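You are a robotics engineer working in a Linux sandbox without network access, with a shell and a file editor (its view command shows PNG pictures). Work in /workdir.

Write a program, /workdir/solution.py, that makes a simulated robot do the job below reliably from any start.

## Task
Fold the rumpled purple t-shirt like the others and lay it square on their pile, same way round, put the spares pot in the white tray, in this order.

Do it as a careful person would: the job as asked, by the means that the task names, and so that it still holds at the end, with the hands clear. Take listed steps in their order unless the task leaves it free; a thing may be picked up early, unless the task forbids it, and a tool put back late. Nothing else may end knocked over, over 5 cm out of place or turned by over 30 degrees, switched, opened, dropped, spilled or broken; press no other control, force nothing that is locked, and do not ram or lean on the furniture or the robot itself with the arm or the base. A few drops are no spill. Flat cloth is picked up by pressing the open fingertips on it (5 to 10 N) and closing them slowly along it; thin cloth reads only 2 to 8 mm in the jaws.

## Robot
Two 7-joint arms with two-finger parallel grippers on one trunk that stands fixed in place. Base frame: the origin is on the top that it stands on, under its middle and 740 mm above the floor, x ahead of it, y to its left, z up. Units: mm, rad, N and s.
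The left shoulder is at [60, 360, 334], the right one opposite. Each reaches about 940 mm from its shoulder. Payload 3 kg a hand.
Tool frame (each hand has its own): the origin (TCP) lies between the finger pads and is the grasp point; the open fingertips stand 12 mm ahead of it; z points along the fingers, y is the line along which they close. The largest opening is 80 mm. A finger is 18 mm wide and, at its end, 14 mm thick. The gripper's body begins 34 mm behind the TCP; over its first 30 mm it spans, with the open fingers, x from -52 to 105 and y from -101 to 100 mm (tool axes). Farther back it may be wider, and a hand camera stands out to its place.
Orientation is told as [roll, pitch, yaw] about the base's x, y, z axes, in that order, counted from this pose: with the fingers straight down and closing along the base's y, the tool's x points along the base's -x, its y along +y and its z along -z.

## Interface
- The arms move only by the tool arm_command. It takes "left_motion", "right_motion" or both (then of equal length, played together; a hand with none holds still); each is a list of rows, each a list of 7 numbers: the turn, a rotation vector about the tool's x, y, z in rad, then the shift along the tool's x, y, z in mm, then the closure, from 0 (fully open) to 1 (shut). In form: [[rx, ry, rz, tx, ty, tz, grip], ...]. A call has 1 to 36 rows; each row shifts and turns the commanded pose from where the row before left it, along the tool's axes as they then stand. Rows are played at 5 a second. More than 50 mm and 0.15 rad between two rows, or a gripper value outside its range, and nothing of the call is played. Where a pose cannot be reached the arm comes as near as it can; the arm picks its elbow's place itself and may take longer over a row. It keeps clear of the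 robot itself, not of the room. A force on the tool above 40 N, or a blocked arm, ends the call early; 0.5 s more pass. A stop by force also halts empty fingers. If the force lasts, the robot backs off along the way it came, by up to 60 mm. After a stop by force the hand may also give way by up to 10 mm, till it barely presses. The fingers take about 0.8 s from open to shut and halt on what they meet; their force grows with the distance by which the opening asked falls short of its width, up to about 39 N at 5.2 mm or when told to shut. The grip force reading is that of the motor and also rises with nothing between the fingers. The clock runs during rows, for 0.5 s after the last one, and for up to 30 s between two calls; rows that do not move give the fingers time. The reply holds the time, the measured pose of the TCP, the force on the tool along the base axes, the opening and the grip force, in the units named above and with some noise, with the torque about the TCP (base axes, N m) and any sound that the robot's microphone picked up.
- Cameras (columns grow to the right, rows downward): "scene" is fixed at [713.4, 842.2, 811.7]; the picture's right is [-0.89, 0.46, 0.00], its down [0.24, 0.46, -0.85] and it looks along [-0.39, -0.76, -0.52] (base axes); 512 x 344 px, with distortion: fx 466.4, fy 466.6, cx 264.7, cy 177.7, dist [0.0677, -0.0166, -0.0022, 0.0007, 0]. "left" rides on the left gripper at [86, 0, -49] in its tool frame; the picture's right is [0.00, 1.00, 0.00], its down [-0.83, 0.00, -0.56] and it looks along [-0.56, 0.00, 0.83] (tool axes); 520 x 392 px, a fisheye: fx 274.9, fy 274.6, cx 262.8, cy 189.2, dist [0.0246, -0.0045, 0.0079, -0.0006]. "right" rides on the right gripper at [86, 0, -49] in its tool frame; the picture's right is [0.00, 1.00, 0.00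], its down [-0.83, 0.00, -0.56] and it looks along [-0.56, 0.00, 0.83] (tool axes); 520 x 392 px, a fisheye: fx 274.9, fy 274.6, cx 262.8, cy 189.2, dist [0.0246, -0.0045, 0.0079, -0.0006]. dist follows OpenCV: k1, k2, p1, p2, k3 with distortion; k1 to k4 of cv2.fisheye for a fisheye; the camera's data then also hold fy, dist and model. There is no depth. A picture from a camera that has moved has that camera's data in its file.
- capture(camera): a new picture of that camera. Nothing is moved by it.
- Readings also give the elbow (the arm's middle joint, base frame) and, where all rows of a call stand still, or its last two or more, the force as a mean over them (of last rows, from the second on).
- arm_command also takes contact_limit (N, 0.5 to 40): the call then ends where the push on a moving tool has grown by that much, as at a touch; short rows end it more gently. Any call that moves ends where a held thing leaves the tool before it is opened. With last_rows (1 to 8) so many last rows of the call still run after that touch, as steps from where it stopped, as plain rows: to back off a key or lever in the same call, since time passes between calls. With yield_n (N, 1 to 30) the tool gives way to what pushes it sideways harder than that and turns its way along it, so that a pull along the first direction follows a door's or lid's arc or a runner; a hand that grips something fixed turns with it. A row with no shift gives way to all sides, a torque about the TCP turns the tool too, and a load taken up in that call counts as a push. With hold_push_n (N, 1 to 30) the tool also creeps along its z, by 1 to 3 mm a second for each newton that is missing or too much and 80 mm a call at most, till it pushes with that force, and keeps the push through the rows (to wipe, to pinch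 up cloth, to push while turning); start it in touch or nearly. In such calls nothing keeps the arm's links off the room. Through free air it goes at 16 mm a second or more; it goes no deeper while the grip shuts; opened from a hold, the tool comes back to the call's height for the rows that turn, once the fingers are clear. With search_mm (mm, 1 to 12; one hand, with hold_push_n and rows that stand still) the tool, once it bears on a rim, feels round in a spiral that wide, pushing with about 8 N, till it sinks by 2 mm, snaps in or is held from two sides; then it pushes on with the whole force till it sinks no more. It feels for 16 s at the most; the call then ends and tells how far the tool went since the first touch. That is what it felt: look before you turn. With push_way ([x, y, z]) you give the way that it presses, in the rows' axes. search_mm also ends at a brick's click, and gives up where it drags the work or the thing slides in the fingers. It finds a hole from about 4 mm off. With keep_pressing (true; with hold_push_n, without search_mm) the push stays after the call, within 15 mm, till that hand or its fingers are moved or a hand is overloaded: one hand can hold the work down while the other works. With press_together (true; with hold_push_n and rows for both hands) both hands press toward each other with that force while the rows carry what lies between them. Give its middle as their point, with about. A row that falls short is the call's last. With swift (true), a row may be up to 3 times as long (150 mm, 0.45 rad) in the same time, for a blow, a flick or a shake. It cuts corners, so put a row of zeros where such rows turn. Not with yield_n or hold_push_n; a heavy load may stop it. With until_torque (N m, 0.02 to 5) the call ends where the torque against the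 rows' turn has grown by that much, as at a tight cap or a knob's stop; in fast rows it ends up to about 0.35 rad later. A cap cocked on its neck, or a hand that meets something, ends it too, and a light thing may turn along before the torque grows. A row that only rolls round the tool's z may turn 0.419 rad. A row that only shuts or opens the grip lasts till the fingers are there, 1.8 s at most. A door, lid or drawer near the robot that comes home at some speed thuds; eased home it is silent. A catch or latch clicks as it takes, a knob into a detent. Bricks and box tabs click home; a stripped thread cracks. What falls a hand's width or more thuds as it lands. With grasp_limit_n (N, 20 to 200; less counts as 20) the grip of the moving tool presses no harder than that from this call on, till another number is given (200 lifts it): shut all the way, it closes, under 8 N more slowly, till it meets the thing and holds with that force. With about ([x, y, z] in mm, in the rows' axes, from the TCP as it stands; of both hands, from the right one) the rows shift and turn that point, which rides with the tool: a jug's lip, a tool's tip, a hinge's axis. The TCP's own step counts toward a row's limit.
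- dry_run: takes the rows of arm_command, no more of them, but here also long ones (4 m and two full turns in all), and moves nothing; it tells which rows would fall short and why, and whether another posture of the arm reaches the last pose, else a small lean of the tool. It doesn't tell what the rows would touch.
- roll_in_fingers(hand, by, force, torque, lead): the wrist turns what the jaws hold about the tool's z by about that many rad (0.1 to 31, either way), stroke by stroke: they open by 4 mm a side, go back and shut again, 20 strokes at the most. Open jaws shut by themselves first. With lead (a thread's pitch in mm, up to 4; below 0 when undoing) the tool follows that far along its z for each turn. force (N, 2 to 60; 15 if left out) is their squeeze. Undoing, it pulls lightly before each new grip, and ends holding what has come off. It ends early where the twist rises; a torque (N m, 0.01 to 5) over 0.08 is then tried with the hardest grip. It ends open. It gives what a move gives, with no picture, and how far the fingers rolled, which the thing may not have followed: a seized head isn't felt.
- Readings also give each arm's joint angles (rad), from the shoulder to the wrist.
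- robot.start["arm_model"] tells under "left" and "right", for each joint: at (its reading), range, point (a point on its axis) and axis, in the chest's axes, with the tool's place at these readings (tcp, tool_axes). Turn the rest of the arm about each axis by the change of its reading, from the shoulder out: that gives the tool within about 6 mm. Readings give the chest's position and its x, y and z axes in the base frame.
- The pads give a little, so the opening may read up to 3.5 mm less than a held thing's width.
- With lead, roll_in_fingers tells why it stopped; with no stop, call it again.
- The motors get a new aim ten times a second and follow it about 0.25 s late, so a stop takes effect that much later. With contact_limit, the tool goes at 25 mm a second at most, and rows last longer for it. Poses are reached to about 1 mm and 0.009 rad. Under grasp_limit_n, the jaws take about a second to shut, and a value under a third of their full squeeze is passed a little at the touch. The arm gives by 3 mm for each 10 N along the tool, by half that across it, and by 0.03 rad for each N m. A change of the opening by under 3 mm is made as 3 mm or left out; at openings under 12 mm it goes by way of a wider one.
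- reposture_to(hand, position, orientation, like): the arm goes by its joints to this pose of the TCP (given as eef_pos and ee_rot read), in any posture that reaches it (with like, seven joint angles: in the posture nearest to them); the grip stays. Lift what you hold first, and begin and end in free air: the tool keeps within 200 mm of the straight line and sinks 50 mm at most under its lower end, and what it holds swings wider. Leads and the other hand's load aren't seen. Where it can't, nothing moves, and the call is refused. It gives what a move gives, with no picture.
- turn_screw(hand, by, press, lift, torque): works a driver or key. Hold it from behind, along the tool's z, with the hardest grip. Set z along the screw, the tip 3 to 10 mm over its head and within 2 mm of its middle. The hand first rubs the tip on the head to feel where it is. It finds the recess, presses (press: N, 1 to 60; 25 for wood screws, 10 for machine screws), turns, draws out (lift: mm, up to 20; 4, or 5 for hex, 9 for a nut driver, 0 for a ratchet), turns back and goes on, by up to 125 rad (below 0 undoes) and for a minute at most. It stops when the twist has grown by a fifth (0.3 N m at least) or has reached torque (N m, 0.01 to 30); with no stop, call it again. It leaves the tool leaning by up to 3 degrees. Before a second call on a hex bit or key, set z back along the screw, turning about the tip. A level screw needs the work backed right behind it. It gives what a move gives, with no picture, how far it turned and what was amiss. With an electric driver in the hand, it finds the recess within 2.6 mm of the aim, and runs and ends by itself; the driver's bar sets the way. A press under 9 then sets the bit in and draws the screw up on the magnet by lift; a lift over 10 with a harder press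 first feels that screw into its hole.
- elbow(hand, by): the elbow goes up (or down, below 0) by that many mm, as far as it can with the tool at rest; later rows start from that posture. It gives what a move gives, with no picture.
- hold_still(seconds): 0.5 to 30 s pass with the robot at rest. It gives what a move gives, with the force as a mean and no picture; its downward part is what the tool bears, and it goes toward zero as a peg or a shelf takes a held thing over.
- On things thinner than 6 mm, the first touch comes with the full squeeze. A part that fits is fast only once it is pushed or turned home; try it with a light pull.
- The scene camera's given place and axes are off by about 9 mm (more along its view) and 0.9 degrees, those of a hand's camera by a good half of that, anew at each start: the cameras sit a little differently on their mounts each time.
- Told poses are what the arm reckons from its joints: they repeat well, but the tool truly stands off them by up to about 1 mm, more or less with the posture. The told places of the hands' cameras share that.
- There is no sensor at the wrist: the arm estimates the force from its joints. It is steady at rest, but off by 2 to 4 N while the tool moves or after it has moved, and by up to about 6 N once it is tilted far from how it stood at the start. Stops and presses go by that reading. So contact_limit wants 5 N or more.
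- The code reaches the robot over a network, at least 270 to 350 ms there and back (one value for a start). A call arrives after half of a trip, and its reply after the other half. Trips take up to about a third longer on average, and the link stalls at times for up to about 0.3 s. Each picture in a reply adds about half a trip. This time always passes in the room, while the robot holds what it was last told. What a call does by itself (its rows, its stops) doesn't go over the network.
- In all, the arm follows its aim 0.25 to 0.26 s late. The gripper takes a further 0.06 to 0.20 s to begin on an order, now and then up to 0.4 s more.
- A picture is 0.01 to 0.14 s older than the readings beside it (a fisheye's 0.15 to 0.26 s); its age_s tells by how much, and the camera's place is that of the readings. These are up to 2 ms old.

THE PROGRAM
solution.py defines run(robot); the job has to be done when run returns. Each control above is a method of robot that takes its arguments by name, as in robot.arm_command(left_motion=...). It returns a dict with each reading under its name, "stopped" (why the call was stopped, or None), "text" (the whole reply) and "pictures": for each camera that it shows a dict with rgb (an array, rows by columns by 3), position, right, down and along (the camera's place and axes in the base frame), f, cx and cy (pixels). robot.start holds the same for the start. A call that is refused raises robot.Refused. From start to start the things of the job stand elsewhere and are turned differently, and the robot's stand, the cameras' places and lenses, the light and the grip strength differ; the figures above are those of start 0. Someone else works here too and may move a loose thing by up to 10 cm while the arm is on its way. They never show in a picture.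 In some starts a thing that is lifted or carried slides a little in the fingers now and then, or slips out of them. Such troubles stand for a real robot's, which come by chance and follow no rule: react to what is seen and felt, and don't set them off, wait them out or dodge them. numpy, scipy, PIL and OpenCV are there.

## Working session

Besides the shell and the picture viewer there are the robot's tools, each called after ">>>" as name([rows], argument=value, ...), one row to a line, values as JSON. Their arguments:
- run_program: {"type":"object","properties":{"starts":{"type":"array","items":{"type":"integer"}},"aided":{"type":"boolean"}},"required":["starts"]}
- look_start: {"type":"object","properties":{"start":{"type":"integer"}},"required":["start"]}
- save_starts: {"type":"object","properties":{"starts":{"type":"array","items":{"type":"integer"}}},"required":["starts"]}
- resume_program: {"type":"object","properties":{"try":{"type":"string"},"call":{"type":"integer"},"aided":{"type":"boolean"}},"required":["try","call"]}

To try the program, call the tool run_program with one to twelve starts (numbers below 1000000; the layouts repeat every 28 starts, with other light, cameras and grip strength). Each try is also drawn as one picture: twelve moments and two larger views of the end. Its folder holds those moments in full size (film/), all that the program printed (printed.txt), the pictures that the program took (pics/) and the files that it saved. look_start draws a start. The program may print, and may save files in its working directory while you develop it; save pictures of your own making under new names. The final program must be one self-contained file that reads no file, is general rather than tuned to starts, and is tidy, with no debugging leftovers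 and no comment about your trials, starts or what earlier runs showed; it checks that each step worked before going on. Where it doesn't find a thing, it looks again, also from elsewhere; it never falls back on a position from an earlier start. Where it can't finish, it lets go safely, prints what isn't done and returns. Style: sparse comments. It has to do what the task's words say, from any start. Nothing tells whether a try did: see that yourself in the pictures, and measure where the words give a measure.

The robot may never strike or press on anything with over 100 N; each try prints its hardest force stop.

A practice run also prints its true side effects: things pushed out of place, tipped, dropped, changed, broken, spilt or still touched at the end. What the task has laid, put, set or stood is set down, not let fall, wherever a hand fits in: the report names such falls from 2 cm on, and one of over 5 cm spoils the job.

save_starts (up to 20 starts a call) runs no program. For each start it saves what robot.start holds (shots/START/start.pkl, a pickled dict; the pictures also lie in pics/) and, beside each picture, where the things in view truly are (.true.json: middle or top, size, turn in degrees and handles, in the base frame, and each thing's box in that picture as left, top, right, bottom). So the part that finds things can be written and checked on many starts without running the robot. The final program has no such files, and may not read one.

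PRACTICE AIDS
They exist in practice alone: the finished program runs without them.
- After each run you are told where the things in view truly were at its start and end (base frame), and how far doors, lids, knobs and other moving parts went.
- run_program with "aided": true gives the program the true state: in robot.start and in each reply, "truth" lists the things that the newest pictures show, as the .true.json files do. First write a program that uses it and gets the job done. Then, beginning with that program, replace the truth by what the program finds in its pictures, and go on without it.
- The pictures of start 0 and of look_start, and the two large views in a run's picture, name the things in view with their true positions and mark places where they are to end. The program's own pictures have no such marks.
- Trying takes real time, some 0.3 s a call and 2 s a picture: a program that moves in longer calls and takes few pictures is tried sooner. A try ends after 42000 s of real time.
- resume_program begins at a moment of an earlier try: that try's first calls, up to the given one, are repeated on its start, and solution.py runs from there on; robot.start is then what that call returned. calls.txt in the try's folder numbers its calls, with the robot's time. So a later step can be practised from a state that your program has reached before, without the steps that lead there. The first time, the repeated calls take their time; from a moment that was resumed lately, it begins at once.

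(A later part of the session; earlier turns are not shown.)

```bash
cd /workdir/dev; wc -l main.py; sed -n 1,380p main.py
```

```text
1031 main.py
"""Folds the rumpled t-shirt, lays it on the pile, then puts the spares pot in the white tray.

The shirt is hung from a sleeve, spread face down by one side, folded in three lengthwise and in
half across, and turned over on to the pile. Lengths are in mm, angles in degrees.
"""
from contextlib import suppress

import cv2
import numpy as np
from numpy.linalg import norm
from scipy.ndimage import gaussian_filter1d
from scipy.optimize import least_squares
from scipy.spatial.transform import Rotation as Rot

HANDS = ("left", "right")
SHOULDER = {"left": np.array([60.0, 360.0, 334.0]), "right": np.array([60.0, -360.0, 334.0])}
FINGERS_DOWN = np.diag([-1.0, 1.0, -1.0])
CAMERA_PLACE, CAMERA_TILT = np.array([86.0, 0.0, -49.0]), 34.0
HAND_SPHERES = np.array([[0, -75, -60, 27], [0, -35, -60, 27], [0, 35, -60, 27], [0, 75, -60, 27],
                         [0, -45, -8, 14], [0, 45, -8, 14], [-36, 0, -55, 18], [88, 0, -50, 20],
                         [0, 0, -130, 46], [0, 0, -210, 52]], float)
GRID_X, GRID_Y = np.arange(-60.0, 640.0), np.arange(-860.0, 740.0)
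UP = np.array([0.0, 0.0, 1.0])
AJAR, SHUT = 0.4, 1.0

SHIRT_LENGTH, SHIRT_HALF_WIDTH = 411.0, 140.0
SLEEVE_TIP = (-80.0, 240.0)  # from the neck, along and across the shirt
FOLDED_LENGTH, FOLDED_WIDTH, PILE_TOP = 227.0, 187.0, 41.0
SLIP = 14.0  # by which the packet's collar half grows when the fingers gather its fold
POT_MIDDLE, POT_GRIP = 17.0, 25.0


def log(*a):  #D
    with open("log.txt", "a") as f:  #D
        print(*[np.round(x, 2).tolist() if isinstance(x, (np.ndarray, float)) else x for x in a], file=f)  #D
#D
#D
class Setback(Exception):
    """A step did not work."""


class Blocked(Setback):
    """A move fell short."""


class Missed(Setback):
    """A grasp came up empty and disturbed nothing, so the step can be repeated."""


# ---------------------------------------------------------------- geometry

def unit(v):
    return np.asarray(v, float) / norm(v)


def heading(angle):
    return np.array([np.cos(np.radians(angle)), np.sin(np.radians(angle))])


def bearing(v):
    return np.degrees(np.arctan2(v[1], v[0]))


def farthest(points, direction):
    return points[np.argmax(points @ direction)]


def turn(axis, angle):
    return Rot.from_rotvec(np.radians(angle) * np.asarray(axis, float)).as_matrix()


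def tool(yaw=0.0, pitch=0.0, roll=0.0):
    """Turned about the vertical, then with the wrist leant to +x (pitch) and to -y (roll)."""
    return Rot.from_euler("zyx", [yaw, pitch, roll], degrees=True).as_matrix() @ FINGERS_DOWN


def pointing(fingers, camera_side=UP, spin=0.0):
    z = unit(fingers)
    x = unit(camera_side - z * (z @ camera_side))
    return np.stack([x, np.cross(z, x), z], 1) @ turn(UP, spin)


def leaning(way, lean):
    """Fingers down, with the camera and the wrist's lean toward a level direction."""
    way = np.array([*way, 0.0])
    return turn(np.cross(UP, way), lean) @ pointing(-UP, way)


def overhead(camera, tilt=0.0):
    Q = tool(0, CAMERA_TILT + tilt)
    return np.asarray(camera, float) - Q @ CAMERA_PLACE, Q, AJAR


def wrist_room(hand, p, Q):
    """How much farther the wrist is from the shoulder than in the fully bent arm."""
    joint = p - 210 * Q[:, 2] - SHOULDER[hand]
    to_elbow = 320 * UP + 0.3 * joint * [1, 1, 0] - joint
    return norm(joint + 88 * unit(to_elbow - Q[:, 2] * (to_elbow @ Q[:, 2]))) - 212


def within_reach(hand, p, yaw, pitch, room=15):
    """The pose, moved and leant as far as needed for the arm to be neither too bent nor too straight."""
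    aside = p[1] - SHOULDER[hand][1]
    p = np.array([max(p[0], SHOULDER[hand][0] + np.sqrt(max(0.0, 188 ** 2 - aside ** 2))), p[1], p[2]])
    while wrist_room(hand, p, tool(yaw, pitch)) < room and pitch < 45:
        pitch += 1
    while wrist_room(hand, p, tool(yaw, pitch)) > 470 and pitch > 0:
        pitch -= 1
    p[2] = max(p[2], pitch - 2)
    return p, tool(yaw, pitch)


def approaches(p, leans=(38, 44)):
    """The right hand's leaning postures at p, those clearest of the post and of its own base first."""
    def merit(azimuth, lean):
        Q = turn(UP, azimuth) @ tool(0, lean)
        centres, radii = p + HAND_SPHERES[:, :3] @ Q.T, HAND_SPHERES[:, 3]
        post = norm(centres[:, :2], axis=1) - radii - np.where(centres[:, 2] < 130, 62, 22)
        base = norm((centres - SHOULDER["right"])[:, :2], axis=1) - radii - np.where(centres[:, 2] < 45, 90, 70)
        return min(post.min(), base.min(), wrist_room("right", p, Q), 50) - 0.1 * abs(azimuth) - 3 * lean, Q
    rated = [merit(azimuth, lean) for azimuth in range(-90, 91, 10) for lean in leans]
    return [Q for _, Q in sorted(rated, key=lambda pair: -pair[0])]


def joints_for(model, p, Q, guess):
    """Joint angles near a guess, above all in the third joint, for a pose in the chest's frame."""
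    def error(q):
        place, rotation = np.array(model["tcp"], float), np.array(model["tool_axes"], float).T
        for point, axis, angle in reversed(list(zip(model["point"], model["axis"], q - model["at"]))):
            R = Rot.from_rotvec(angle * unit(axis)).as_matrix()
            place, rotation = point + R @ (place - point), R @ rotation
        return np.r_[place - p, 300 * Rot.from_matrix(rotation @ Q.T).as_rotvec(), (q - guess) * [3, 1, 9, 1, 1, 1, 1]]
    low, high = (np.array(model["range"]) + [0.05, -0.05]).T
    return least_squares(error, np.clip(guess, low + 0.01, high - 0.01), bounds=(low, high), max_nfev=30).x


def rows_between(poses):
    return [[float(x) for x in (*Rot.from_matrix(R.T @ Q).as_rotvec(), *(R.T @ (q - p)), closure)]
            for (p, R, _), (q, Q, closure) in zip(poses, poses[1:])]


class Frame:
    """Coordinates on the table: u along a direction, v to the right of it."""

    def __init__(self, origin, along):
        self.origin, self.U = np.asarray(origin, float), unit(along)
        self.V = np.array([self.U[1], -self.U[0]])

    def at(self, u, v, *z):
        return np.array([*(self.origin + u * self.U + v * self.V), *z])

    def of(self, points):
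        return (points - self.origin) @ self.U, (points - self.origin) @ self.V


# ---------------------------------------------------------------- cameras

def project(pic, points):
    d = np.asarray(points, float) - pic["position"]
    x, y, z = d @ pic["right"], d @ pic["down"], d @ pic["along"]
    r = np.hypot(x, y) + 1e-9
    t = np.arctan2(r, z)
    scale = t * np.polyval([*pic["dist"][::-1], 1], t * t) / r
    return np.stack([x * scale * pic["f"] + pic["cx"], y * scale * pic["fy"] + pic["cy"]], -1)


def rays(pic, pixels):
    a, b = (pixels[..., 0] - pic["cx"]) / pic["f"], (pixels[..., 1] - pic["cy"]) / pic["fy"]
    t = r = np.hypot(a, b) + 1e-9
    for _ in range(8):
        t = r / np.polyval([*pic["dist"][::-1], 1], t * t)
    local = np.stack([a / r * np.sin(t), b / r * np.sin(t), np.cos(t)], -1)
    return local @ np.array([pic["right"], pic["down"], pic["along"]])


def on_plane(pic, pixels, level, axis=2):
    d = rays(pic, pixels)
    return pic["position"] + d * ((level - pic["position"][axis]) / d[..., axis])[..., None]


def remounted(pic, mount):
    """The picture with its camera shifted and turned on its mount."""
    axes = np.array([pic["right"], pic["down"], pic["along"]], float)
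    right, down, along = Rot.from_rotvec(mount[3:6]).as_matrix() @ axes
    return {**pic, "position": pic["position"] + mount[:3] @ axes, "right": right, "down": down, "along": along}


def from_above(pic, image, z):
    """An image laid on to the table grid at height z."""
    X, Y = np.meshgrid(GRID_X, GRID_Y, indexing="ij")
    pixels = project(pic, np.stack([X, Y, np.full_like(X, z)], -1)).astype(np.float32)
    return cv2.remap(np.asarray(image, np.float32), pixels[..., 0], pixels[..., 1], cv2.INTER_LINEAR)


def tints(pic):
    """Blue and red against green (log ratios), with the light's colour taken out."""
    image = cv2.GaussianBlur(np.asarray(pic["rgb"], np.float32), (0, 0), 0.7) + 4
    r, g, b = np.moveaxis(np.log(image), 2, 0)
    blue, red = b - g, r - g
    pale = (image.mean(2) > 80) & (image.max(2) < 250) & (np.abs(blue) < 0.25) & (np.abs(red) < 0.3)
    if pale.sum() > 500:
        return blue - np.median(blue[pale]), red - np.median(red[pale])
    return blue, red


def purple(pic):
    """Above zero where there is purple cloth."""
    blue, red = tints(pic)
    return np.minimum(blue, 1.8 * red) - 0.24


def pink(blue, red):
    return (red > 0.25) & (red > blue + 0.12) & (blue > 0.03)


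def brightness(pic):
    return np.log(np.asarray(pic["rgb"], np.float32).mean(2) + 8)


def past_gripper(pic):
    """Where the picture shows the room rather than the hand's own fingers."""
    clear = np.ones(pic["rgb"].shape[:2])
    clear[275:, :205] = clear[275:, 315:] = clear[345:] = 0
    return clear


def contours(mask):
    found = cv2.findContours(mask.astype(np.uint8), cv2.RETR_EXTERNAL, cv2.CHAIN_APPROX_NONE)[0]
    return sorted(found, key=cv2.contourArea, reverse=True)


def on_table(contour):
    return contour[:, 0, ::-1] + np.array([GRID_X[0], GRID_Y[0]])


# ---------------------------------------------------------------- finding things

def find_shirt(pic, y_limit, z=4.0):
    """The loose shirt's outline, counter-clockwise."""
    found = contours((from_above(pic, purple(pic), z) > 0) & (GRID_Y < y_limit))
    if found and cv2.contourArea(found[0]) > 8000:
        return on_table(found[0])


def find_cuff(outline):
    """A short straight edge between two square corners: each corner with its inward direction."""
    if outline is None:
        return None
    ring = gaussian_filter1d(np.tile(outline, (3, 1)), 2, axis=0)
    walked = np.r_[0, np.cumsum(norm(np.diff(ring, axis=0), axis=1))]
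    ring = np.stack([np.interp(np.arange(walked[-1]), walked, ring[:, k]) for k in (0, 1)], 1)
    best, cuff = 2.7, None
    for i in range(len(ring) // 3, 2 * len(ring) // 3):
        for j in range(i + 78, i + 100, 3):
            edge = Frame(ring[i + 7], ring[j - 7] - ring[i + 7])
            ends, sides = ring[[i - 3, j + 3]], [unit(ring[i - 17] - ring[i - 3]), unit(ring[j + 17] - ring[j + 3])]
            cost = np.abs(edge.of(ring[i + 7:j - 7])[1]).mean() + 3 * sum(norm(s + edge.V) for s in sides)
            if cost < best:
                best = cost
                cuff = [(p + s * edge.of(p)[1], unit(s + k * edge.U)) for p, s, k in zip(ends, sides, (1, -1))]
    log("   cuff", best)  #D
    return cuff


def find_print(pic, z):
    """The points of the heart that is printed on a shirt's front."""
    blue, red = tints(pic)
    cloth = from_above(pic, (np.minimum(blue, 1.8 * red) > 0.3) & (blue > red + 0.12), z) > 0.5
    rest = cv2.morphologyEx((~cloth).astype(np.uint8), cv2.MORPH_CLOSE, np.ones((11, 11)))
    _, labels, stats, _ = cv2.connectedComponentsWithStats(rest)
    for label, (_, _, width, height, area) in enumerate(stats):
        if label and 5000 < area < 11000 and max(width, height) < 140:
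            return np.argwhere(labels == label) + [GRID_X[0], GRID_Y[0]]


def find_heart(pic):
    heart = find_print(pic, PILE_TOP)
    return None if heart is None else heart.mean(0)


def find_pile(pic, top=PILE_TOP):
    """The pile's frame (u runs from the collars to the folded edges), its length and its width."""
    heart = find_print(pic, top)
    if heart is None:
        return None
    for contour in contours(from_above(pic, purple(pic), top - 8) > 0):
        outline = on_table(contour).astype(np.float32)
        if cv2.pointPolygonTest(outline, tuple(heart.mean(0)), False) > 0:
            a, b, c, _ = cv2.boxPoints(cv2.minAreaRect(outline))
            across, along = sorted((b - a, c - b), key=lambda side: abs(np.mean(((heart - heart.mean(0)) @ unit(side)) ** 3)))
            if 190 < norm(along) < 270 and 150 < norm(across) < 230:
                to_tip = np.mean(((heart - heart.mean(0)) @ along) ** 3)
                log("   skew", float(to_tip / np.std(heart @ along) ** 3), float(np.mean(((heart - heart.mean(0)) @ across) ** 3) / np.std(heart @ across) ** 3))  #D
                return Frame((a + c) / 2, along * np.sign(to_tip)), norm(along), norm(across)


def find_edge(pic):
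    """Points on the table's front edge, where the top gives way to the dark floor."""
    clear = cv2.erode(from_above(pic, past_gripper(pic), 0), np.ones((21, 21))) > 0.99
    level = cv2.GaussianBlur(from_above(pic, brightness(pic), 0), (0, 0), 1.5)
    drop = (level[:-6] - level[6:]) * (clear[:-6] & clear[6:]) * (GRID_X[3:-3, None] > 380)
    columns = np.flatnonzero((np.abs(GRID_Y - pic["position"][1]) < 350) & (GRID_Y % 10 == 0))
    rows = drop[:, columns].argmax(0)
    points = np.stack([GRID_X[rows + 3], GRID_Y[columns], 0 * rows], 1)[drop[rows, columns] > 0.35]
    if len(points) >= 10:
        points = points[np.abs(points[:, 0] - np.median(points[:, 0])) < 10]
    if len(points) >= 10:
        return points


def find_pot(pic):
    blue, red = tints(pic)
    on_shirt = cv2.blur(((purple(pic) > 0) & (blue > red)).astype(np.float32), (31, 31)) > 0.08
    patches = (pink(blue, red) & ~on_shirt).astype(np.uint8)
    for contour in contours(cv2.morphologyEx(patches, cv2.MORPH_CLOSE, np.ones((5, 5)))):
        m = cv2.moments(cv2.convexHull(contour))
        if m["m00"] > 20:
            place = on_plane(pic, np.array([m["m10"], m["m01"]]) / m["m00"], POT_MIDDLE)
            sight = place - pic["position"]
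            if 28 < np.sqrt(m["m00"]) * norm(sight) / pic["f"] < 52 and sight @ pic["along"] > 0:
                return place[:2]


def find_tray(pic, near=None):
    """The tray's frame: four straight rims of the right size round a plain, pale floor.

    Near a known frame, two rims will do.
    """
    blue, red = tints(pic)
    pale = (np.abs(blue) < 0.2) & (np.abs(red) < 0.2)
    pale = cv2.erode(from_above(pic, pale * past_gripper(pic), 20), np.ones((9, 9))) > 0.9
    by_pot = cv2.dilate(from_above(pic, pink(blue, red), 20), np.ones((25, 25))) > 0.5
    level = cv2.GaussianBlur(from_above(pic, brightness(pic), 20), (0, 0), 1.3)
    slope = np.stack(np.gradient(level), -1) * pale[..., None]
    X, Y = np.meshgrid(GRID_X[::2], GRID_Y[::2], indexing="ij")

    def halved(image):
        return np.pad(cv2.resize(image.astype(np.float32), X.shape[::-1], interpolation=cv2.INTER_AREA), 45)

    def mean_at(image, offsets):
        corners = np.round(np.array(offsets) / 2).astype(int) + 45
        return sum(image[i:i + X.shape[0], j:j + X.shape[1]] for i, j in corners) / len(offsets)

    busy = halved((np.minimum(norm(slope, axis=2) / 0.02, 1) + ~pale) * ~by_pot)
    best, tray = 0.38 if near else 0.55, None
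    for angle in [bearing(near.U)] if near else range(0, 180, 4):
        f, steps = Frame((0, 0), heading(angle)), np.linspace(-1, 1, 7)
        rim = halved(np.clip((np.abs(slope @ f.U) - np.abs(slope @ f.V)) / 0.015, -1, 1))
        rim = cv2.GaussianBlur(rim, (0, 0), 1)
        sides = [mean_at(rim, [f.at(u, 34 * t) for t in steps]) for u in (-62, 62)]
        sides += [-mean_at(rim, [f.at(48 * t, v) for t in steps]) for v in (-47, 47)]
        if near:
            sides = [np.maximum(*sides[:2]), np.maximum(*sides[2:])]
        floor = mean_at(busy, [f.at(u, v) for u in (-32, 0, 32) for v in (-18, 0, 18)])
        score = (np.mean(sides, 0) + np.min(sides, 0) - floor) / 2
        if near:
            score *= np.hypot(X - near.origin[0], Y - near.origin[1]) < 12
        if score.max() > best:
            best, tray = score.max(), Frame((X.flat[score.argmax()], Y.flat[score.argmax()]), f.U)
    log("   tray", float(best), tray and tray.origin)  #D
    return tray


def largest_cloth(pic):
    found = contours(purple(pic) > 0)
    if not found or cv2.contourArea(found[0]) < 1500:
        raise Setback("no cloth hangs where it should")
    return found[0]


def lowest_ray(pic):
    """The line of sight to the lowest point of the shirt that hangs before a level camera.

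    The hem's opening is too dark to show a colour, so dark patches count unless they reach down to the table.
    """
    grey = cv2.blur(np.asarray(pic["rgb"], np.float32).mean(2), (3, 3))
    cloth = cv2.drawContours(np.zeros(grey.shape, np.uint8), [largest_cloth(pic)], 0, 1, -1)
    for patch in contours((grey < np.median(grey[cloth > 0]) + 40) & (cloth == 0))[:40]:
        if rays(pic, patch[:, 0].astype(float))[:, 2].min() > -0.12:
            cv2.drawContours(cloth, [patch], 0, 1, -1)
```

```bash
cd /workdir/dev; sed -n 380,760p main.py
```

```text
            cv2.drawContours(cloth, [patch], 0, 1, -1)
    lines = rays(pic, contours(cv2.morphologyEx(cloth, cv2.MORPH_OPEN, np.ones((3, 3))))[0][:, 0].astype(float))
    return pic["position"], unit(lines[lines[:, 2] < lines[:, 2].min() + 0.006].mean(0))


def find_tip(pic, near):
    """The lowest point of the sleeve that hangs over the table's edge."""
    outline = on_plane(pic, largest_cloth(pic)[:, 0].astype(float), near[0], 0)
    outline = outline[norm(outline - near, axis=1) < 90]
    if not len(outline):
        raise Setback("the sleeve does not hang over the table's edge")
    return farthest(outline, -UP)


def find_corner(pic, frame, z):
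    """How far to the left the hanging packet's collar half reaches at its lower end."""
    outline = np.concatenate(contours(purple(pic) > 0)[:4] or [np.zeros((1, 1, 2))])[:, 0].astype(float)
    outline = on_plane(pic, outline[rays(pic, outline)[:, 2] < -0.5], z)[:, :2]
    u, v = frame.of(outline)
    outline = outline[(np.abs(u) < 80) & (v < -30) & (v > -150)]
    if len(outline) > 20:
        return -frame.of(farthest(outline, -frame.V - 0.6 * frame.U))[1]


def crossing(lines):
    """The point nearest to some lines, and its greatest distance from them."""
    across = [np.eye(3) - np.outer(d, d) for _, d in lines]
    point = np.linalg.solve(sum(across), sum(A @ o for A, (o, _) in zip(across, lines)))
    return point, max(norm(A @ (point - o)) for A, (o, _) in zip(across, lines))


def calibrate(pics):
    """The camera's true seat on its mount: that under which its pictures agree about the landmarks."""
    def pixel(pic, place, z):
        return None if place is None else project(pic, [*place, z])

    def miss(pic, seen, point):
        d, w = rays(pic, seen), point - pic["position"]
        return (w - d * (d @ w)) / (1 + norm(w) / 400)

    def residuals(x, with_pot):
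        r = [x[:3] / 4, x[3:6] / 0.007, [(x[10] - PILE_TOP) / 4]]
        for pic, (pot, heart, edge) in zip(pics, marks):
            pic = remounted(pic, x)
            if pot is not None and with_pot:
                r.append(miss(pic, pot, np.array([*x[6:8], POT_MIDDLE])))
            if heart is not None:
                r.append(miss(pic, heart, x[8:11]))
            if edge is not None:
                r.append((on_plane(pic, edge, 0)[:, 0] - x[11]) / np.sqrt(len(edge) / 2))
        return np.concatenate(r)

    marks = []
    for pic in pics:
        edge = find_edge(pic)
        marks.append((pixel(pic, find_pot(pic), POT_MIDDLE), pixel(pic, find_heart(pic), PILE_TOP),
                      None if edge is None else project(pic, edge)))
    for with_pot in (True, False):
        x = np.array([0.0] * 6 + [*pics[0]["position"][:2]] * 2 + [PILE_TOP, pics[0]["position"][0]])
        for loss in ("linear", "soft_l1"):
            x = least_squares(residuals, x, loss=loss, f_scale=1.5, x_scale=[5] * 3 + [0.01] * 3 + [50] * 6,
                              args=(with_pot,)).x
        log("   calibrate", x[:3], np.degrees(x[3:6]), x[6:], float(np.abs(residuals(x, with_pot)).max()), ["".join("-+"[m is not None] for m in k) for k in marks])  #D
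        if np.abs(residuals(x, with_pot)).max() < 5:
            return x[:6]
    return np.zeros(6)


# ---------------------------------------------------------------- moving

class Arms:
    def __init__(self, robot):
        self.robot, self.reply = robot, robot.start
        self.aim = {hand: self.measured(hand, 0.0) for hand in HANDS}
        self.mount = {hand: np.zeros(6) for hand in HANDS}

    def measured(self, hand, closure):
        rotation = Rot.from_euler("xyz", self.reply[hand + "_ee_rot"]).as_matrix() @ FINGERS_DOWN
        return np.array(self.reply[hand + "_eef_pos"], float), rotation, closure

    def place(self, hand):
        return self.aim[hand][0]

    def width(self, hand):
        return self.reply[hand + "_width"]

    def holds(self, hand):
        return self.aim[hand][2] == SHUT and self.width(hand) > 1.2

    def look(self, hand):
        reply = self.robot.capture(camera=hand)
        log("   look", hand, [(t.get("own_corners"), t.get("neck"), t.get("corners"), t.get("top_z")) for t in reply.get("truth") or [] if t["name"] == "purple t-shirt"])  #D
        return remounted(reply["pictures"][hand], self.mount[hand])

    def path(self, ways, step):
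        at = {hand: self.aim[hand] for hand in HANDS if any(hand in way for way in ways)}
        path = []
        for way in ways:
            legs, rows = {}, way.get("rows", 1)
            for hand, (p, R, g) in at.items():
                goal = (*way.get(hand, ()), None, None, None)
                q, Q, c = (old if new is None else new for old, new in zip((p, R, g), goal))
                twist = Rot.from_matrix(R.T @ Q).as_rotvec()
                legs[hand] = p, q - p, R, twist, c, g - c
                rows = max(rows, int(np.ceil(max(norm(q - p) / step, norm(twist) / 0.13))))
            for t in np.linspace(0, 1, rows + 1)[1:]:
                at = {hand: (p + t * shift, R @ Rot.from_rotvec(t * twist).as_matrix(), c + (1 - t) * back)
                      for hand, (p, shift, R, twist, c, back) in legs.items()}
                path.append(at)
        return path

    def go(self, *ways, step=45.0, **options):
        """Moves through ways, each {hand: (place, rotation, closure), "rows": least number of rows}.

        Parts that are None or left out stay. Returns whether a contact_limit ended the move.
        """
        path = self.path(ways, step) if any(ways) else []
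        for first in range(0, len(path), 36):
            part, motions = path[first:first + 36], {}
            held = [hand for hand in part[0] if self.holds(hand) and all(at[hand][2] == SHUT for at in part)]
            for hand in part[0]:
                motions[hand + "_motion"] = rows_between([self.aim[hand]] + [at[hand] for at in part])
            self.reply = self.robot.arm_command(**motions, **options)
            ended = self.reply["stopped"] or ("out of reach" in self.reply["text"] and "out of reach")
            for hand, goal in part[-1].items():
                actual = self.measured(hand, goal[2])
                log(f"  {hand[0]} n={len(part)} t={self.reply['clock']}", actual[0], "off", actual[0] - goal[0], "w", self.width(hand), "F", self.reply[hand + "_force"], "q", np.round(self.reply[hand + "_joint angles"], 1))  #D
                drifted = abs(goal[0][2]) > 30 and norm(actual[0] - goal[0]) > 2.5
                self.aim[hand] = actual if ended or drifted else goal
            if ended:  #D
                log("   TEXT", ended, [l for l in self.reply["text"].split("\n") if "joints allow" not in l and not l.startswith(("left_", "right_", "chest", "clock"))])  #D
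            if not all(self.holds(hand) for hand in held):
                raise Setback("what was held slipped from the fingers")
            if self.reply["stopped"] and "contact_limit" in options:
                return True
            if self.reply["stopped"] or any(norm(self.place(hand) - goal[0]) > 25 for hand, goal in part[-1].items()):
                raise Blocked(f"a move ended early ({ended})")
        return False

    def reaches(self, hand, places, Q):
        rows = rows_between([self.aim[hand]] + [(p, Q, self.aim[hand][2]) for p in places])
        return "every row is in reach" in self.robot.dry_run(**{hand + "_motion": rows})["text"]

    def settle(self, hand, p, Q, closure=None, swing=0.0):
        """Goes by the joints to a pose, with the wrist unwound and the elbow up or swung outward."""
        side, p = 1 if hand == "left" else -1, np.asarray(p, float)
        base = -side * np.arctan2(*(p - 210 * Q[:, 2] - SHOULDER[hand])[1::-1])
        roll = side * np.arctan2(-Q[0, 1], Q[1, 1])
        guess = [base - swing, swing / 2, swing, 2.1, -swing / 2, 1.3, base + roll - 2 * np.pi * (roll > 1.8)]
        like = joints_for(self.robot.start["arm_model"][hand], p - self.robot.start["chest position"], Q, guess)
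        try:
            self.reply = self.robot.reposture_to(
                hand=hand, position=[float(x) for x in p], like=[float(x) for x in like],
                orientation=[float(x) for x in Rot.from_matrix(Q @ FINGERS_DOWN).as_euler("xyz")])
        except self.robot.Refused as refusal:
            raise Setback(f"a pose is out of reach ({refusal})") from None
        log(f"  {hand[0]} settle t={self.reply['clock']}", self.reply[hand + "_eef_pos"], "q", np.round(self.reply[hand + "_joint angles"], 1), "dev", float(np.abs(like - self.reply[hand + "_joint angles"]).max()), self.reply["stopped"])  #D
        if self.reply["stopped"]:
            self.aim[hand] = self.measured(hand, self.aim[hand][2])
            raise Setback(f"a move ended early ({self.reply['stopped']})")
        self.aim[hand] = p, Q, self.aim[hand][2]
        if closure is not None and closure != self.aim[hand][2]:
            self.go({hand: (None, None, closure)})

    def pinch(self, spots, inward, z=12.3, slide=0.0):
        """Presses the open fingertips on the cloth and closes them; an empty hand tries again farther in."""
        ajar = {hand: self.aim[hand][2] for hand in spots}
        empty = list(spots)
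        for deeper in (0, 7, 14):
            def level(height, rows):
                return {"rows": rows, **{hand: ([*(spots[hand] + deeper * inward), height],) for hand in empty}}
            try:
                self.go(level(42, 1), level(21, 2), level(z, 3),
                        {"rows": 6 if slide else 3,
                         **{hand: ([*(spots[hand] + (deeper + slide) * inward), z], None, SHUT) for hand in empty}})
            except Blocked:
                pass
            empty = [hand for hand in spots if not 2 < self.width(hand) < 16]
            if not empty:
                return
            log("   EMPTY", empty)  #D
            self.go({hand: (self.place(hand) + 10 * UP, None, ajar[hand]) for hand in empty}, level(50, 2))
        self.go({hand: (None, None, ajar[hand]) for hand in spots},
                {hand: ([*spot, 130],) for hand, spot in spots.items()})
        raise Missed("the fingers caught no cloth")

    def release(self, away):
        """Opens the fingers and slips them off the cloth, each hand along its level direction."""
        def step(along, up, closure):
            return {hand: (self.place(hand) + [*(along * way), up], None, closure) for hand, way in away.items()}
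        self.go(step(0, 2, 0.85), step(10, 9, 0.78), step(20, 22, 0.65), step(24, 38, 0.5))


# ---------------------------------------------------------------- the job

class Job:
    def __init__(self, robot):
        self.arms = Arms(robot)
        self.pile = self.heart = self.edge = self.side = self.end = self.axis = self.collar = None

    def at(self, x, y, z):
        """A place given from the table's front edge and from the pile's end of the free stretch."""
        return np.array([self.edge + x, self.end + y, z], float)

    def search(self, hand, find, spots, what):
        for spot in spots:
            self.arms.settle(hand, *overhead(spot))
            found = find(self.arms.look(hand))
            if found is not None:
                return found
        raise Setback(f"{what} was not found")

    def shirt_outline(self, y, z, short=0):
        spots = [self.at(-111, y, 430), self.at(-90, y - 60, 470), self.at(-140, y + 40, 470)]
        return self.search("left", lambda pic: find_shirt(pic, self.side - short, z), spots, "the shirt")

    def survey(self):
        """Calibrates the hands' cameras and measures the pile, the table's edge and the free stretch."""
        arms = self.arms
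        arms.go({hand: ([max(arms.place(hand)[0], 400), arms.place(hand)[1], 350], None, AJAR) for hand in HANDS},
                {"left": overhead([370, 200, 470], 6), "right": overhead([370, -300, 480], 6)})
        pics = {hand: [arms.look(hand)] for hand in HANDS}
        heart = find_heart(pics["left"][0])
        if heart is None:
            heart = self.search("left", find_heart, [[350, y, 450] for y in (450, 250, 50)], "the pile")
        y = heart[1]
        for left, right in ((([400, y - 150, 300], tool(-165, 5)), ([400, y - 745, 300], tool(165, 5))),
                            (([440, y - 20, 300], tool(-80, 25, 10)), ([440, y - 785, 300], tool(80, 25, -5))),
                            (overhead([heart[0] + 50, y, 400]), overhead([360, y - 740, 420]))):
            arms.go({"left": left, "right": right})
            for hand in HANDS:
                pics[hand].append(arms.look(hand))
        for hand in HANDS:
            arms.mount[hand] = calibrate(pics[hand])
            pics[hand] = [remounted(pic, arms.mount[hand]) for pic in pics[hand]]
        edges = [edge for edge in map(find_edge, pics["left"] + pics["right"]) if edge is not None]
        if not edges:
            edges = [self.search("left", find_edge, [[380, y - k, 400] for k in (100, 300)], "the table's edge")]
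        self.edge = np.median(np.concatenate(edges)[:, 0])
        self.measure_pile(heart)
        self.side = self.pile.origin[1] - 97
        tray, pot = find_tray(pics["right"][-1]), find_pot(pics["right"][-1])
        things = [tray.at(u, v)[1] for u in (-62, 62) for v in (-47, 47)] if tray else []
        things += [pot[1] + 19] if pot is not None and pot[0] > 150 else []
        self.end = self.side - np.clip((self.side - 465 - max(things, default=self.side)) / 2, 0, 15)
        log("survey edge", self.edge, "pile", self.pile.origin, self.pile.U, "side", self.side, "end", self.end, "pot", pot, "mount", {h: m.tolist() for h, m in arms.mount.items()})  #D

    def measure_pile(self, near):
        def find(pic):
            heart, pile = find_heart(pic), find_pile(pic)
            log("   pile", heart, pile and (pile[0].origin.round(1), round(pile[1]), round(pile[2])))  #D
            if heart is not None and self.pile and norm(heart - self.heart) < 6:
                return self.pile, self.heart
            return pile and (pile[0], heart)
        spots = [[near[0] + x, near[1] + y, z] for x, y, z in ((50, 0, 400), (80, -40, 470), (20, 40, 470))]
        self.pile, self.heart = self.search("left", find, spots, "the pile")

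    def hang(self):
        """Lifts the shirt by a sleeve, so that the opposite corner of the hem hangs lowest."""
        arms = self.arms

        def cuff(pic):
            return find_cuff(find_shirt(pic, self.side))
        arms.settle("right", self.at(89, -705, 280), tool(90, 20, 30), 0.0)
        spots = [self.at(-101, -260, 430), self.at(-81, -420, 380), self.at(-141, -160, 430)]
        corner, inward = self.search("left", cuff, spots, "a sleeve")[0]
        Q = pointing(-UP, np.array([*inward, 0]) * (1 if inward[1] > 0 else -1))
        arms.go({"left": ([*(corner + 14 * inward), 170], Q)})
        near = cuff(arms.look("left"))
        log("cuff", corner, inward, near and near[0][0])  #D
        if near is None or norm(near[0][0] - corner) > 30:
            raise Missed("the sleeve is not where it was")
        spot = near[0][0] + 14 * near[0][1]
        arms.go({"left": ([*spot, 90],)})
        arms.pinch({"left": spot}, near[0][1])
        top = np.array([self.edge - 81, max(self.end - 340, -100), 660])
        arms.go({"left": ([*spot, 150],)}, {"left": (top, tool(-90, 0, -30))})

    def take_hem(self):
        arms, top, lines = self.arms, self.arms.place("left"), []
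        for azimuth, lean, away, z in ((55, 60, 180, 190), (0, 70, 130, 204)):
            place = [*(top[:2] + away * heading(azimuth - 90)), z]
            arms.go({"right": (place, turn(UP, azimuth) @ tool(90, 0, lean), 0.0)})
            lines.append(lowest_ray(arms.look("right")))
        corner, doubt = crossing(lines)
        log("lowest", corner, doubt)  #D
        if doubt > 12 or norm((corner - top)[:2]) > 110:
            raise Missed("the shirt's lowest corner was not found")
        if not 440 < top[2] - corner[2] < 560:
            raise Setback("the shirt does not hang by its diagonal")
        grip = corner + 16 * UP
        arms.go({"right": (grip - [0, 70, 0], tool(90, 0, 90))}, {"right": (grip,), "rows": 3},
                {"right": (None, None, SHUT)})
        if not arms.holds("right"):
            arms.go({"right": (None, None, 0.0)}, {"right": (grip + [40, -150, 30], tool(90, 0, 70))})
            raise Missed("the hem was missed")

    def lay_diagonal(self):
        """Lays the shirt down between the hands, which leaves the other sleeve on the far side."""
        arms = self.arms
        half = norm(arms.place("left") - arms.place("right")) / 2 - 4
        start = (arms.place("left") + arms.place("right")) / 2
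        slant = half * np.array([0, *heading(15)])
        ways = []
        for t in np.linspace(0, 1, 5)[1:]:
            middle = start + t * (self.at(-41, -445, 330) + slant - start)
            line = half * np.array([0, *heading(90 - 75 * t)])
            ways.append({"left": (middle + line, tool(-90, 30 * t, -30 * (1 - t))),
                         "right": (middle - line, tool(90, 30 * t, 90 * (1 - t)))})
        arms.go(*ways)
        arms.go({hand: (arms.place(hand) - 60 * UP,) for hand in HANDS},
                {hand: within_reach(hand, arms.place(hand) - [150, 0, 190], yaw, 30)
                 for hand, yaw in zip(HANDS, (-90, 90))},
                {"left": within_reach("left", self.at(-241, -220, 130), -90, 30),
                 "right": within_reach("right", self.at(-251, -445, 80), 90, 25)}, step=40)
        arms.go({"left": (None, None, AJAR)}, {"left": (arms.place("left") + [60, 0, 100],)})

    def take_sleeve(self):
        arms = self.arms
        for spot in (self.at(-101, -255, 420), self.at(-60, -230, 330)):
            arms.go({"left": overhead(spot)})
            cuff = find_cuff(find_shirt(arms.look("left"), self.side))
            if cuff:
                break
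        else:
            raise Setback("the second sleeve does not show")
        corner, inward = cuff[1]
        log("sleeve", corner, inward)  #D
        arms.go({"left": ([*(corner + 17 * inward), 100], tool(-90))})
        arms.pinch({"left": corner + 17 * inward}, inward)

    def spread(self):
        """Hangs the shirt by one side, draws it over the edge on to the table and folds that side in."""
        arms = self.arms

        def both(xl, zl, xr, zr, pitch_l=30, pitch_r=20, yl=-83):
            return {"left": within_reach("left", self.at(xl, yl, zl), -90, pitch_l),
                    "right": within_reach("right", self.at(xr, -405, zr), 90, pitch_r)}
        arms.go({"left": ([*arms.place("left")[:2], 120],)},
                both(-21, 560, -21, 453), both(80, 530, 90, 423), both(89, 227, 104, 120))
        arms.go(both(-229, 227, -180, 120), both(-233, 135, -220, 34, 30, 20), step=35)
        arms.go(both(-185, 125, -217, 32, 25, 25, -90), both(-126, 80, -214, 28, 25, 25, -101),
                both(-87, 27, -212, 23, 15, 25, -108), step=25)
        arms.release({hand: heading(-10) for hand in HANDS})
        arms.go({"left": (arms.place("left") + 80 * UP,), "right": (self.at(-110, -440, 130),)})
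        arms.settle("right", self.at(-1, -620, 220), tool(90, 10))

    def measure_shirt(self):
        """The frame of the spread shirt, from its neck, the far corner of its hem, and the far fold's place."""
        outline = self.shirt_outline(-223, 4)
        hem = farthest(outline, heading(-50))
        along = 85.0
        for _ in range(3):
            neck = Frame(farthest(outline, heading(along - 12)), heading(along)).at(-4, -52)
            along = bearing(neck - hem) - bearing((SHIRT_LENGTH, SHIRT_HALF_WIDTH))
        shirt = Frame(neck, heading(along))
        u, v = shirt.of(outline)
        log("shirt neck", neck, "hem", hem, "diag", norm(neck - hem), "axis", bearing(shirt.U), "near v", [round(v[np.abs(u - k) < 10].min()) for k in range(-390, 0, 60) if (np.abs(u - k) < 10).any()])  #D
        if abs(norm(neck - hem) - np.hypot(SHIRT_LENGTH, SHIRT_HALF_WIDTH)) > 35 or abs(v.min() + 92) > 35:
            raise Setback("the shirt did not spread out flat")
        return shirt, hem, np.clip(v[np.abs(u + 70) < 15].min() + FOLDED_WIDTH - 12, 81, 96)

    def fold_far_side(self):
        """Takes the sleeve that hangs over the table's edge and the hem's corner, and folds them in."""
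        arms = self.arms
        shirt, hem, fold = self.measure_shirt()
        flat, plane = shirt.at(*SLEEVE_TIP), self.edge + 8
        tip, way = np.array([plane, flat[1], self.edge + 3 - flat[0]]), unit([-0.7, -0.7, 0])
        corner = hem + 14 * shirt.U - 8 * shirt.V
        arms.go({"left": ([plane + 121, tip[1] + 85, 200], tool(40, 20), 0.0), "right": ([*corner, 90], tool(90))},
                {"left": ([plane + 121, tip[1] + 60, 0], pointing([-0.5, -0.7, -0.4]))})
        for _ in range(3):
            arms.go({"left": (tip + [90, 10, 5], pointing([-0.35, -0.9, -0.25]))})
            grip = find_tip(arms.look("left"), tip) + 14 * UP
            log("tip", tip, grip)  #D
            arms.go({"left": (grip - 70 * way, pointing([-0.5, -0.85, -0.1]))},
                    {"left": (grip + 3 * way, pointing(way)), "rows": 4}, {"left": (None, None, SHUT)})
            if arms.holds("left"):
                break
            arms.go({"left": (None, None, 0.0)}, {"left": (grip - 70 * way, pointing([-0.5, -0.85, -0.1]))})
        else:
```

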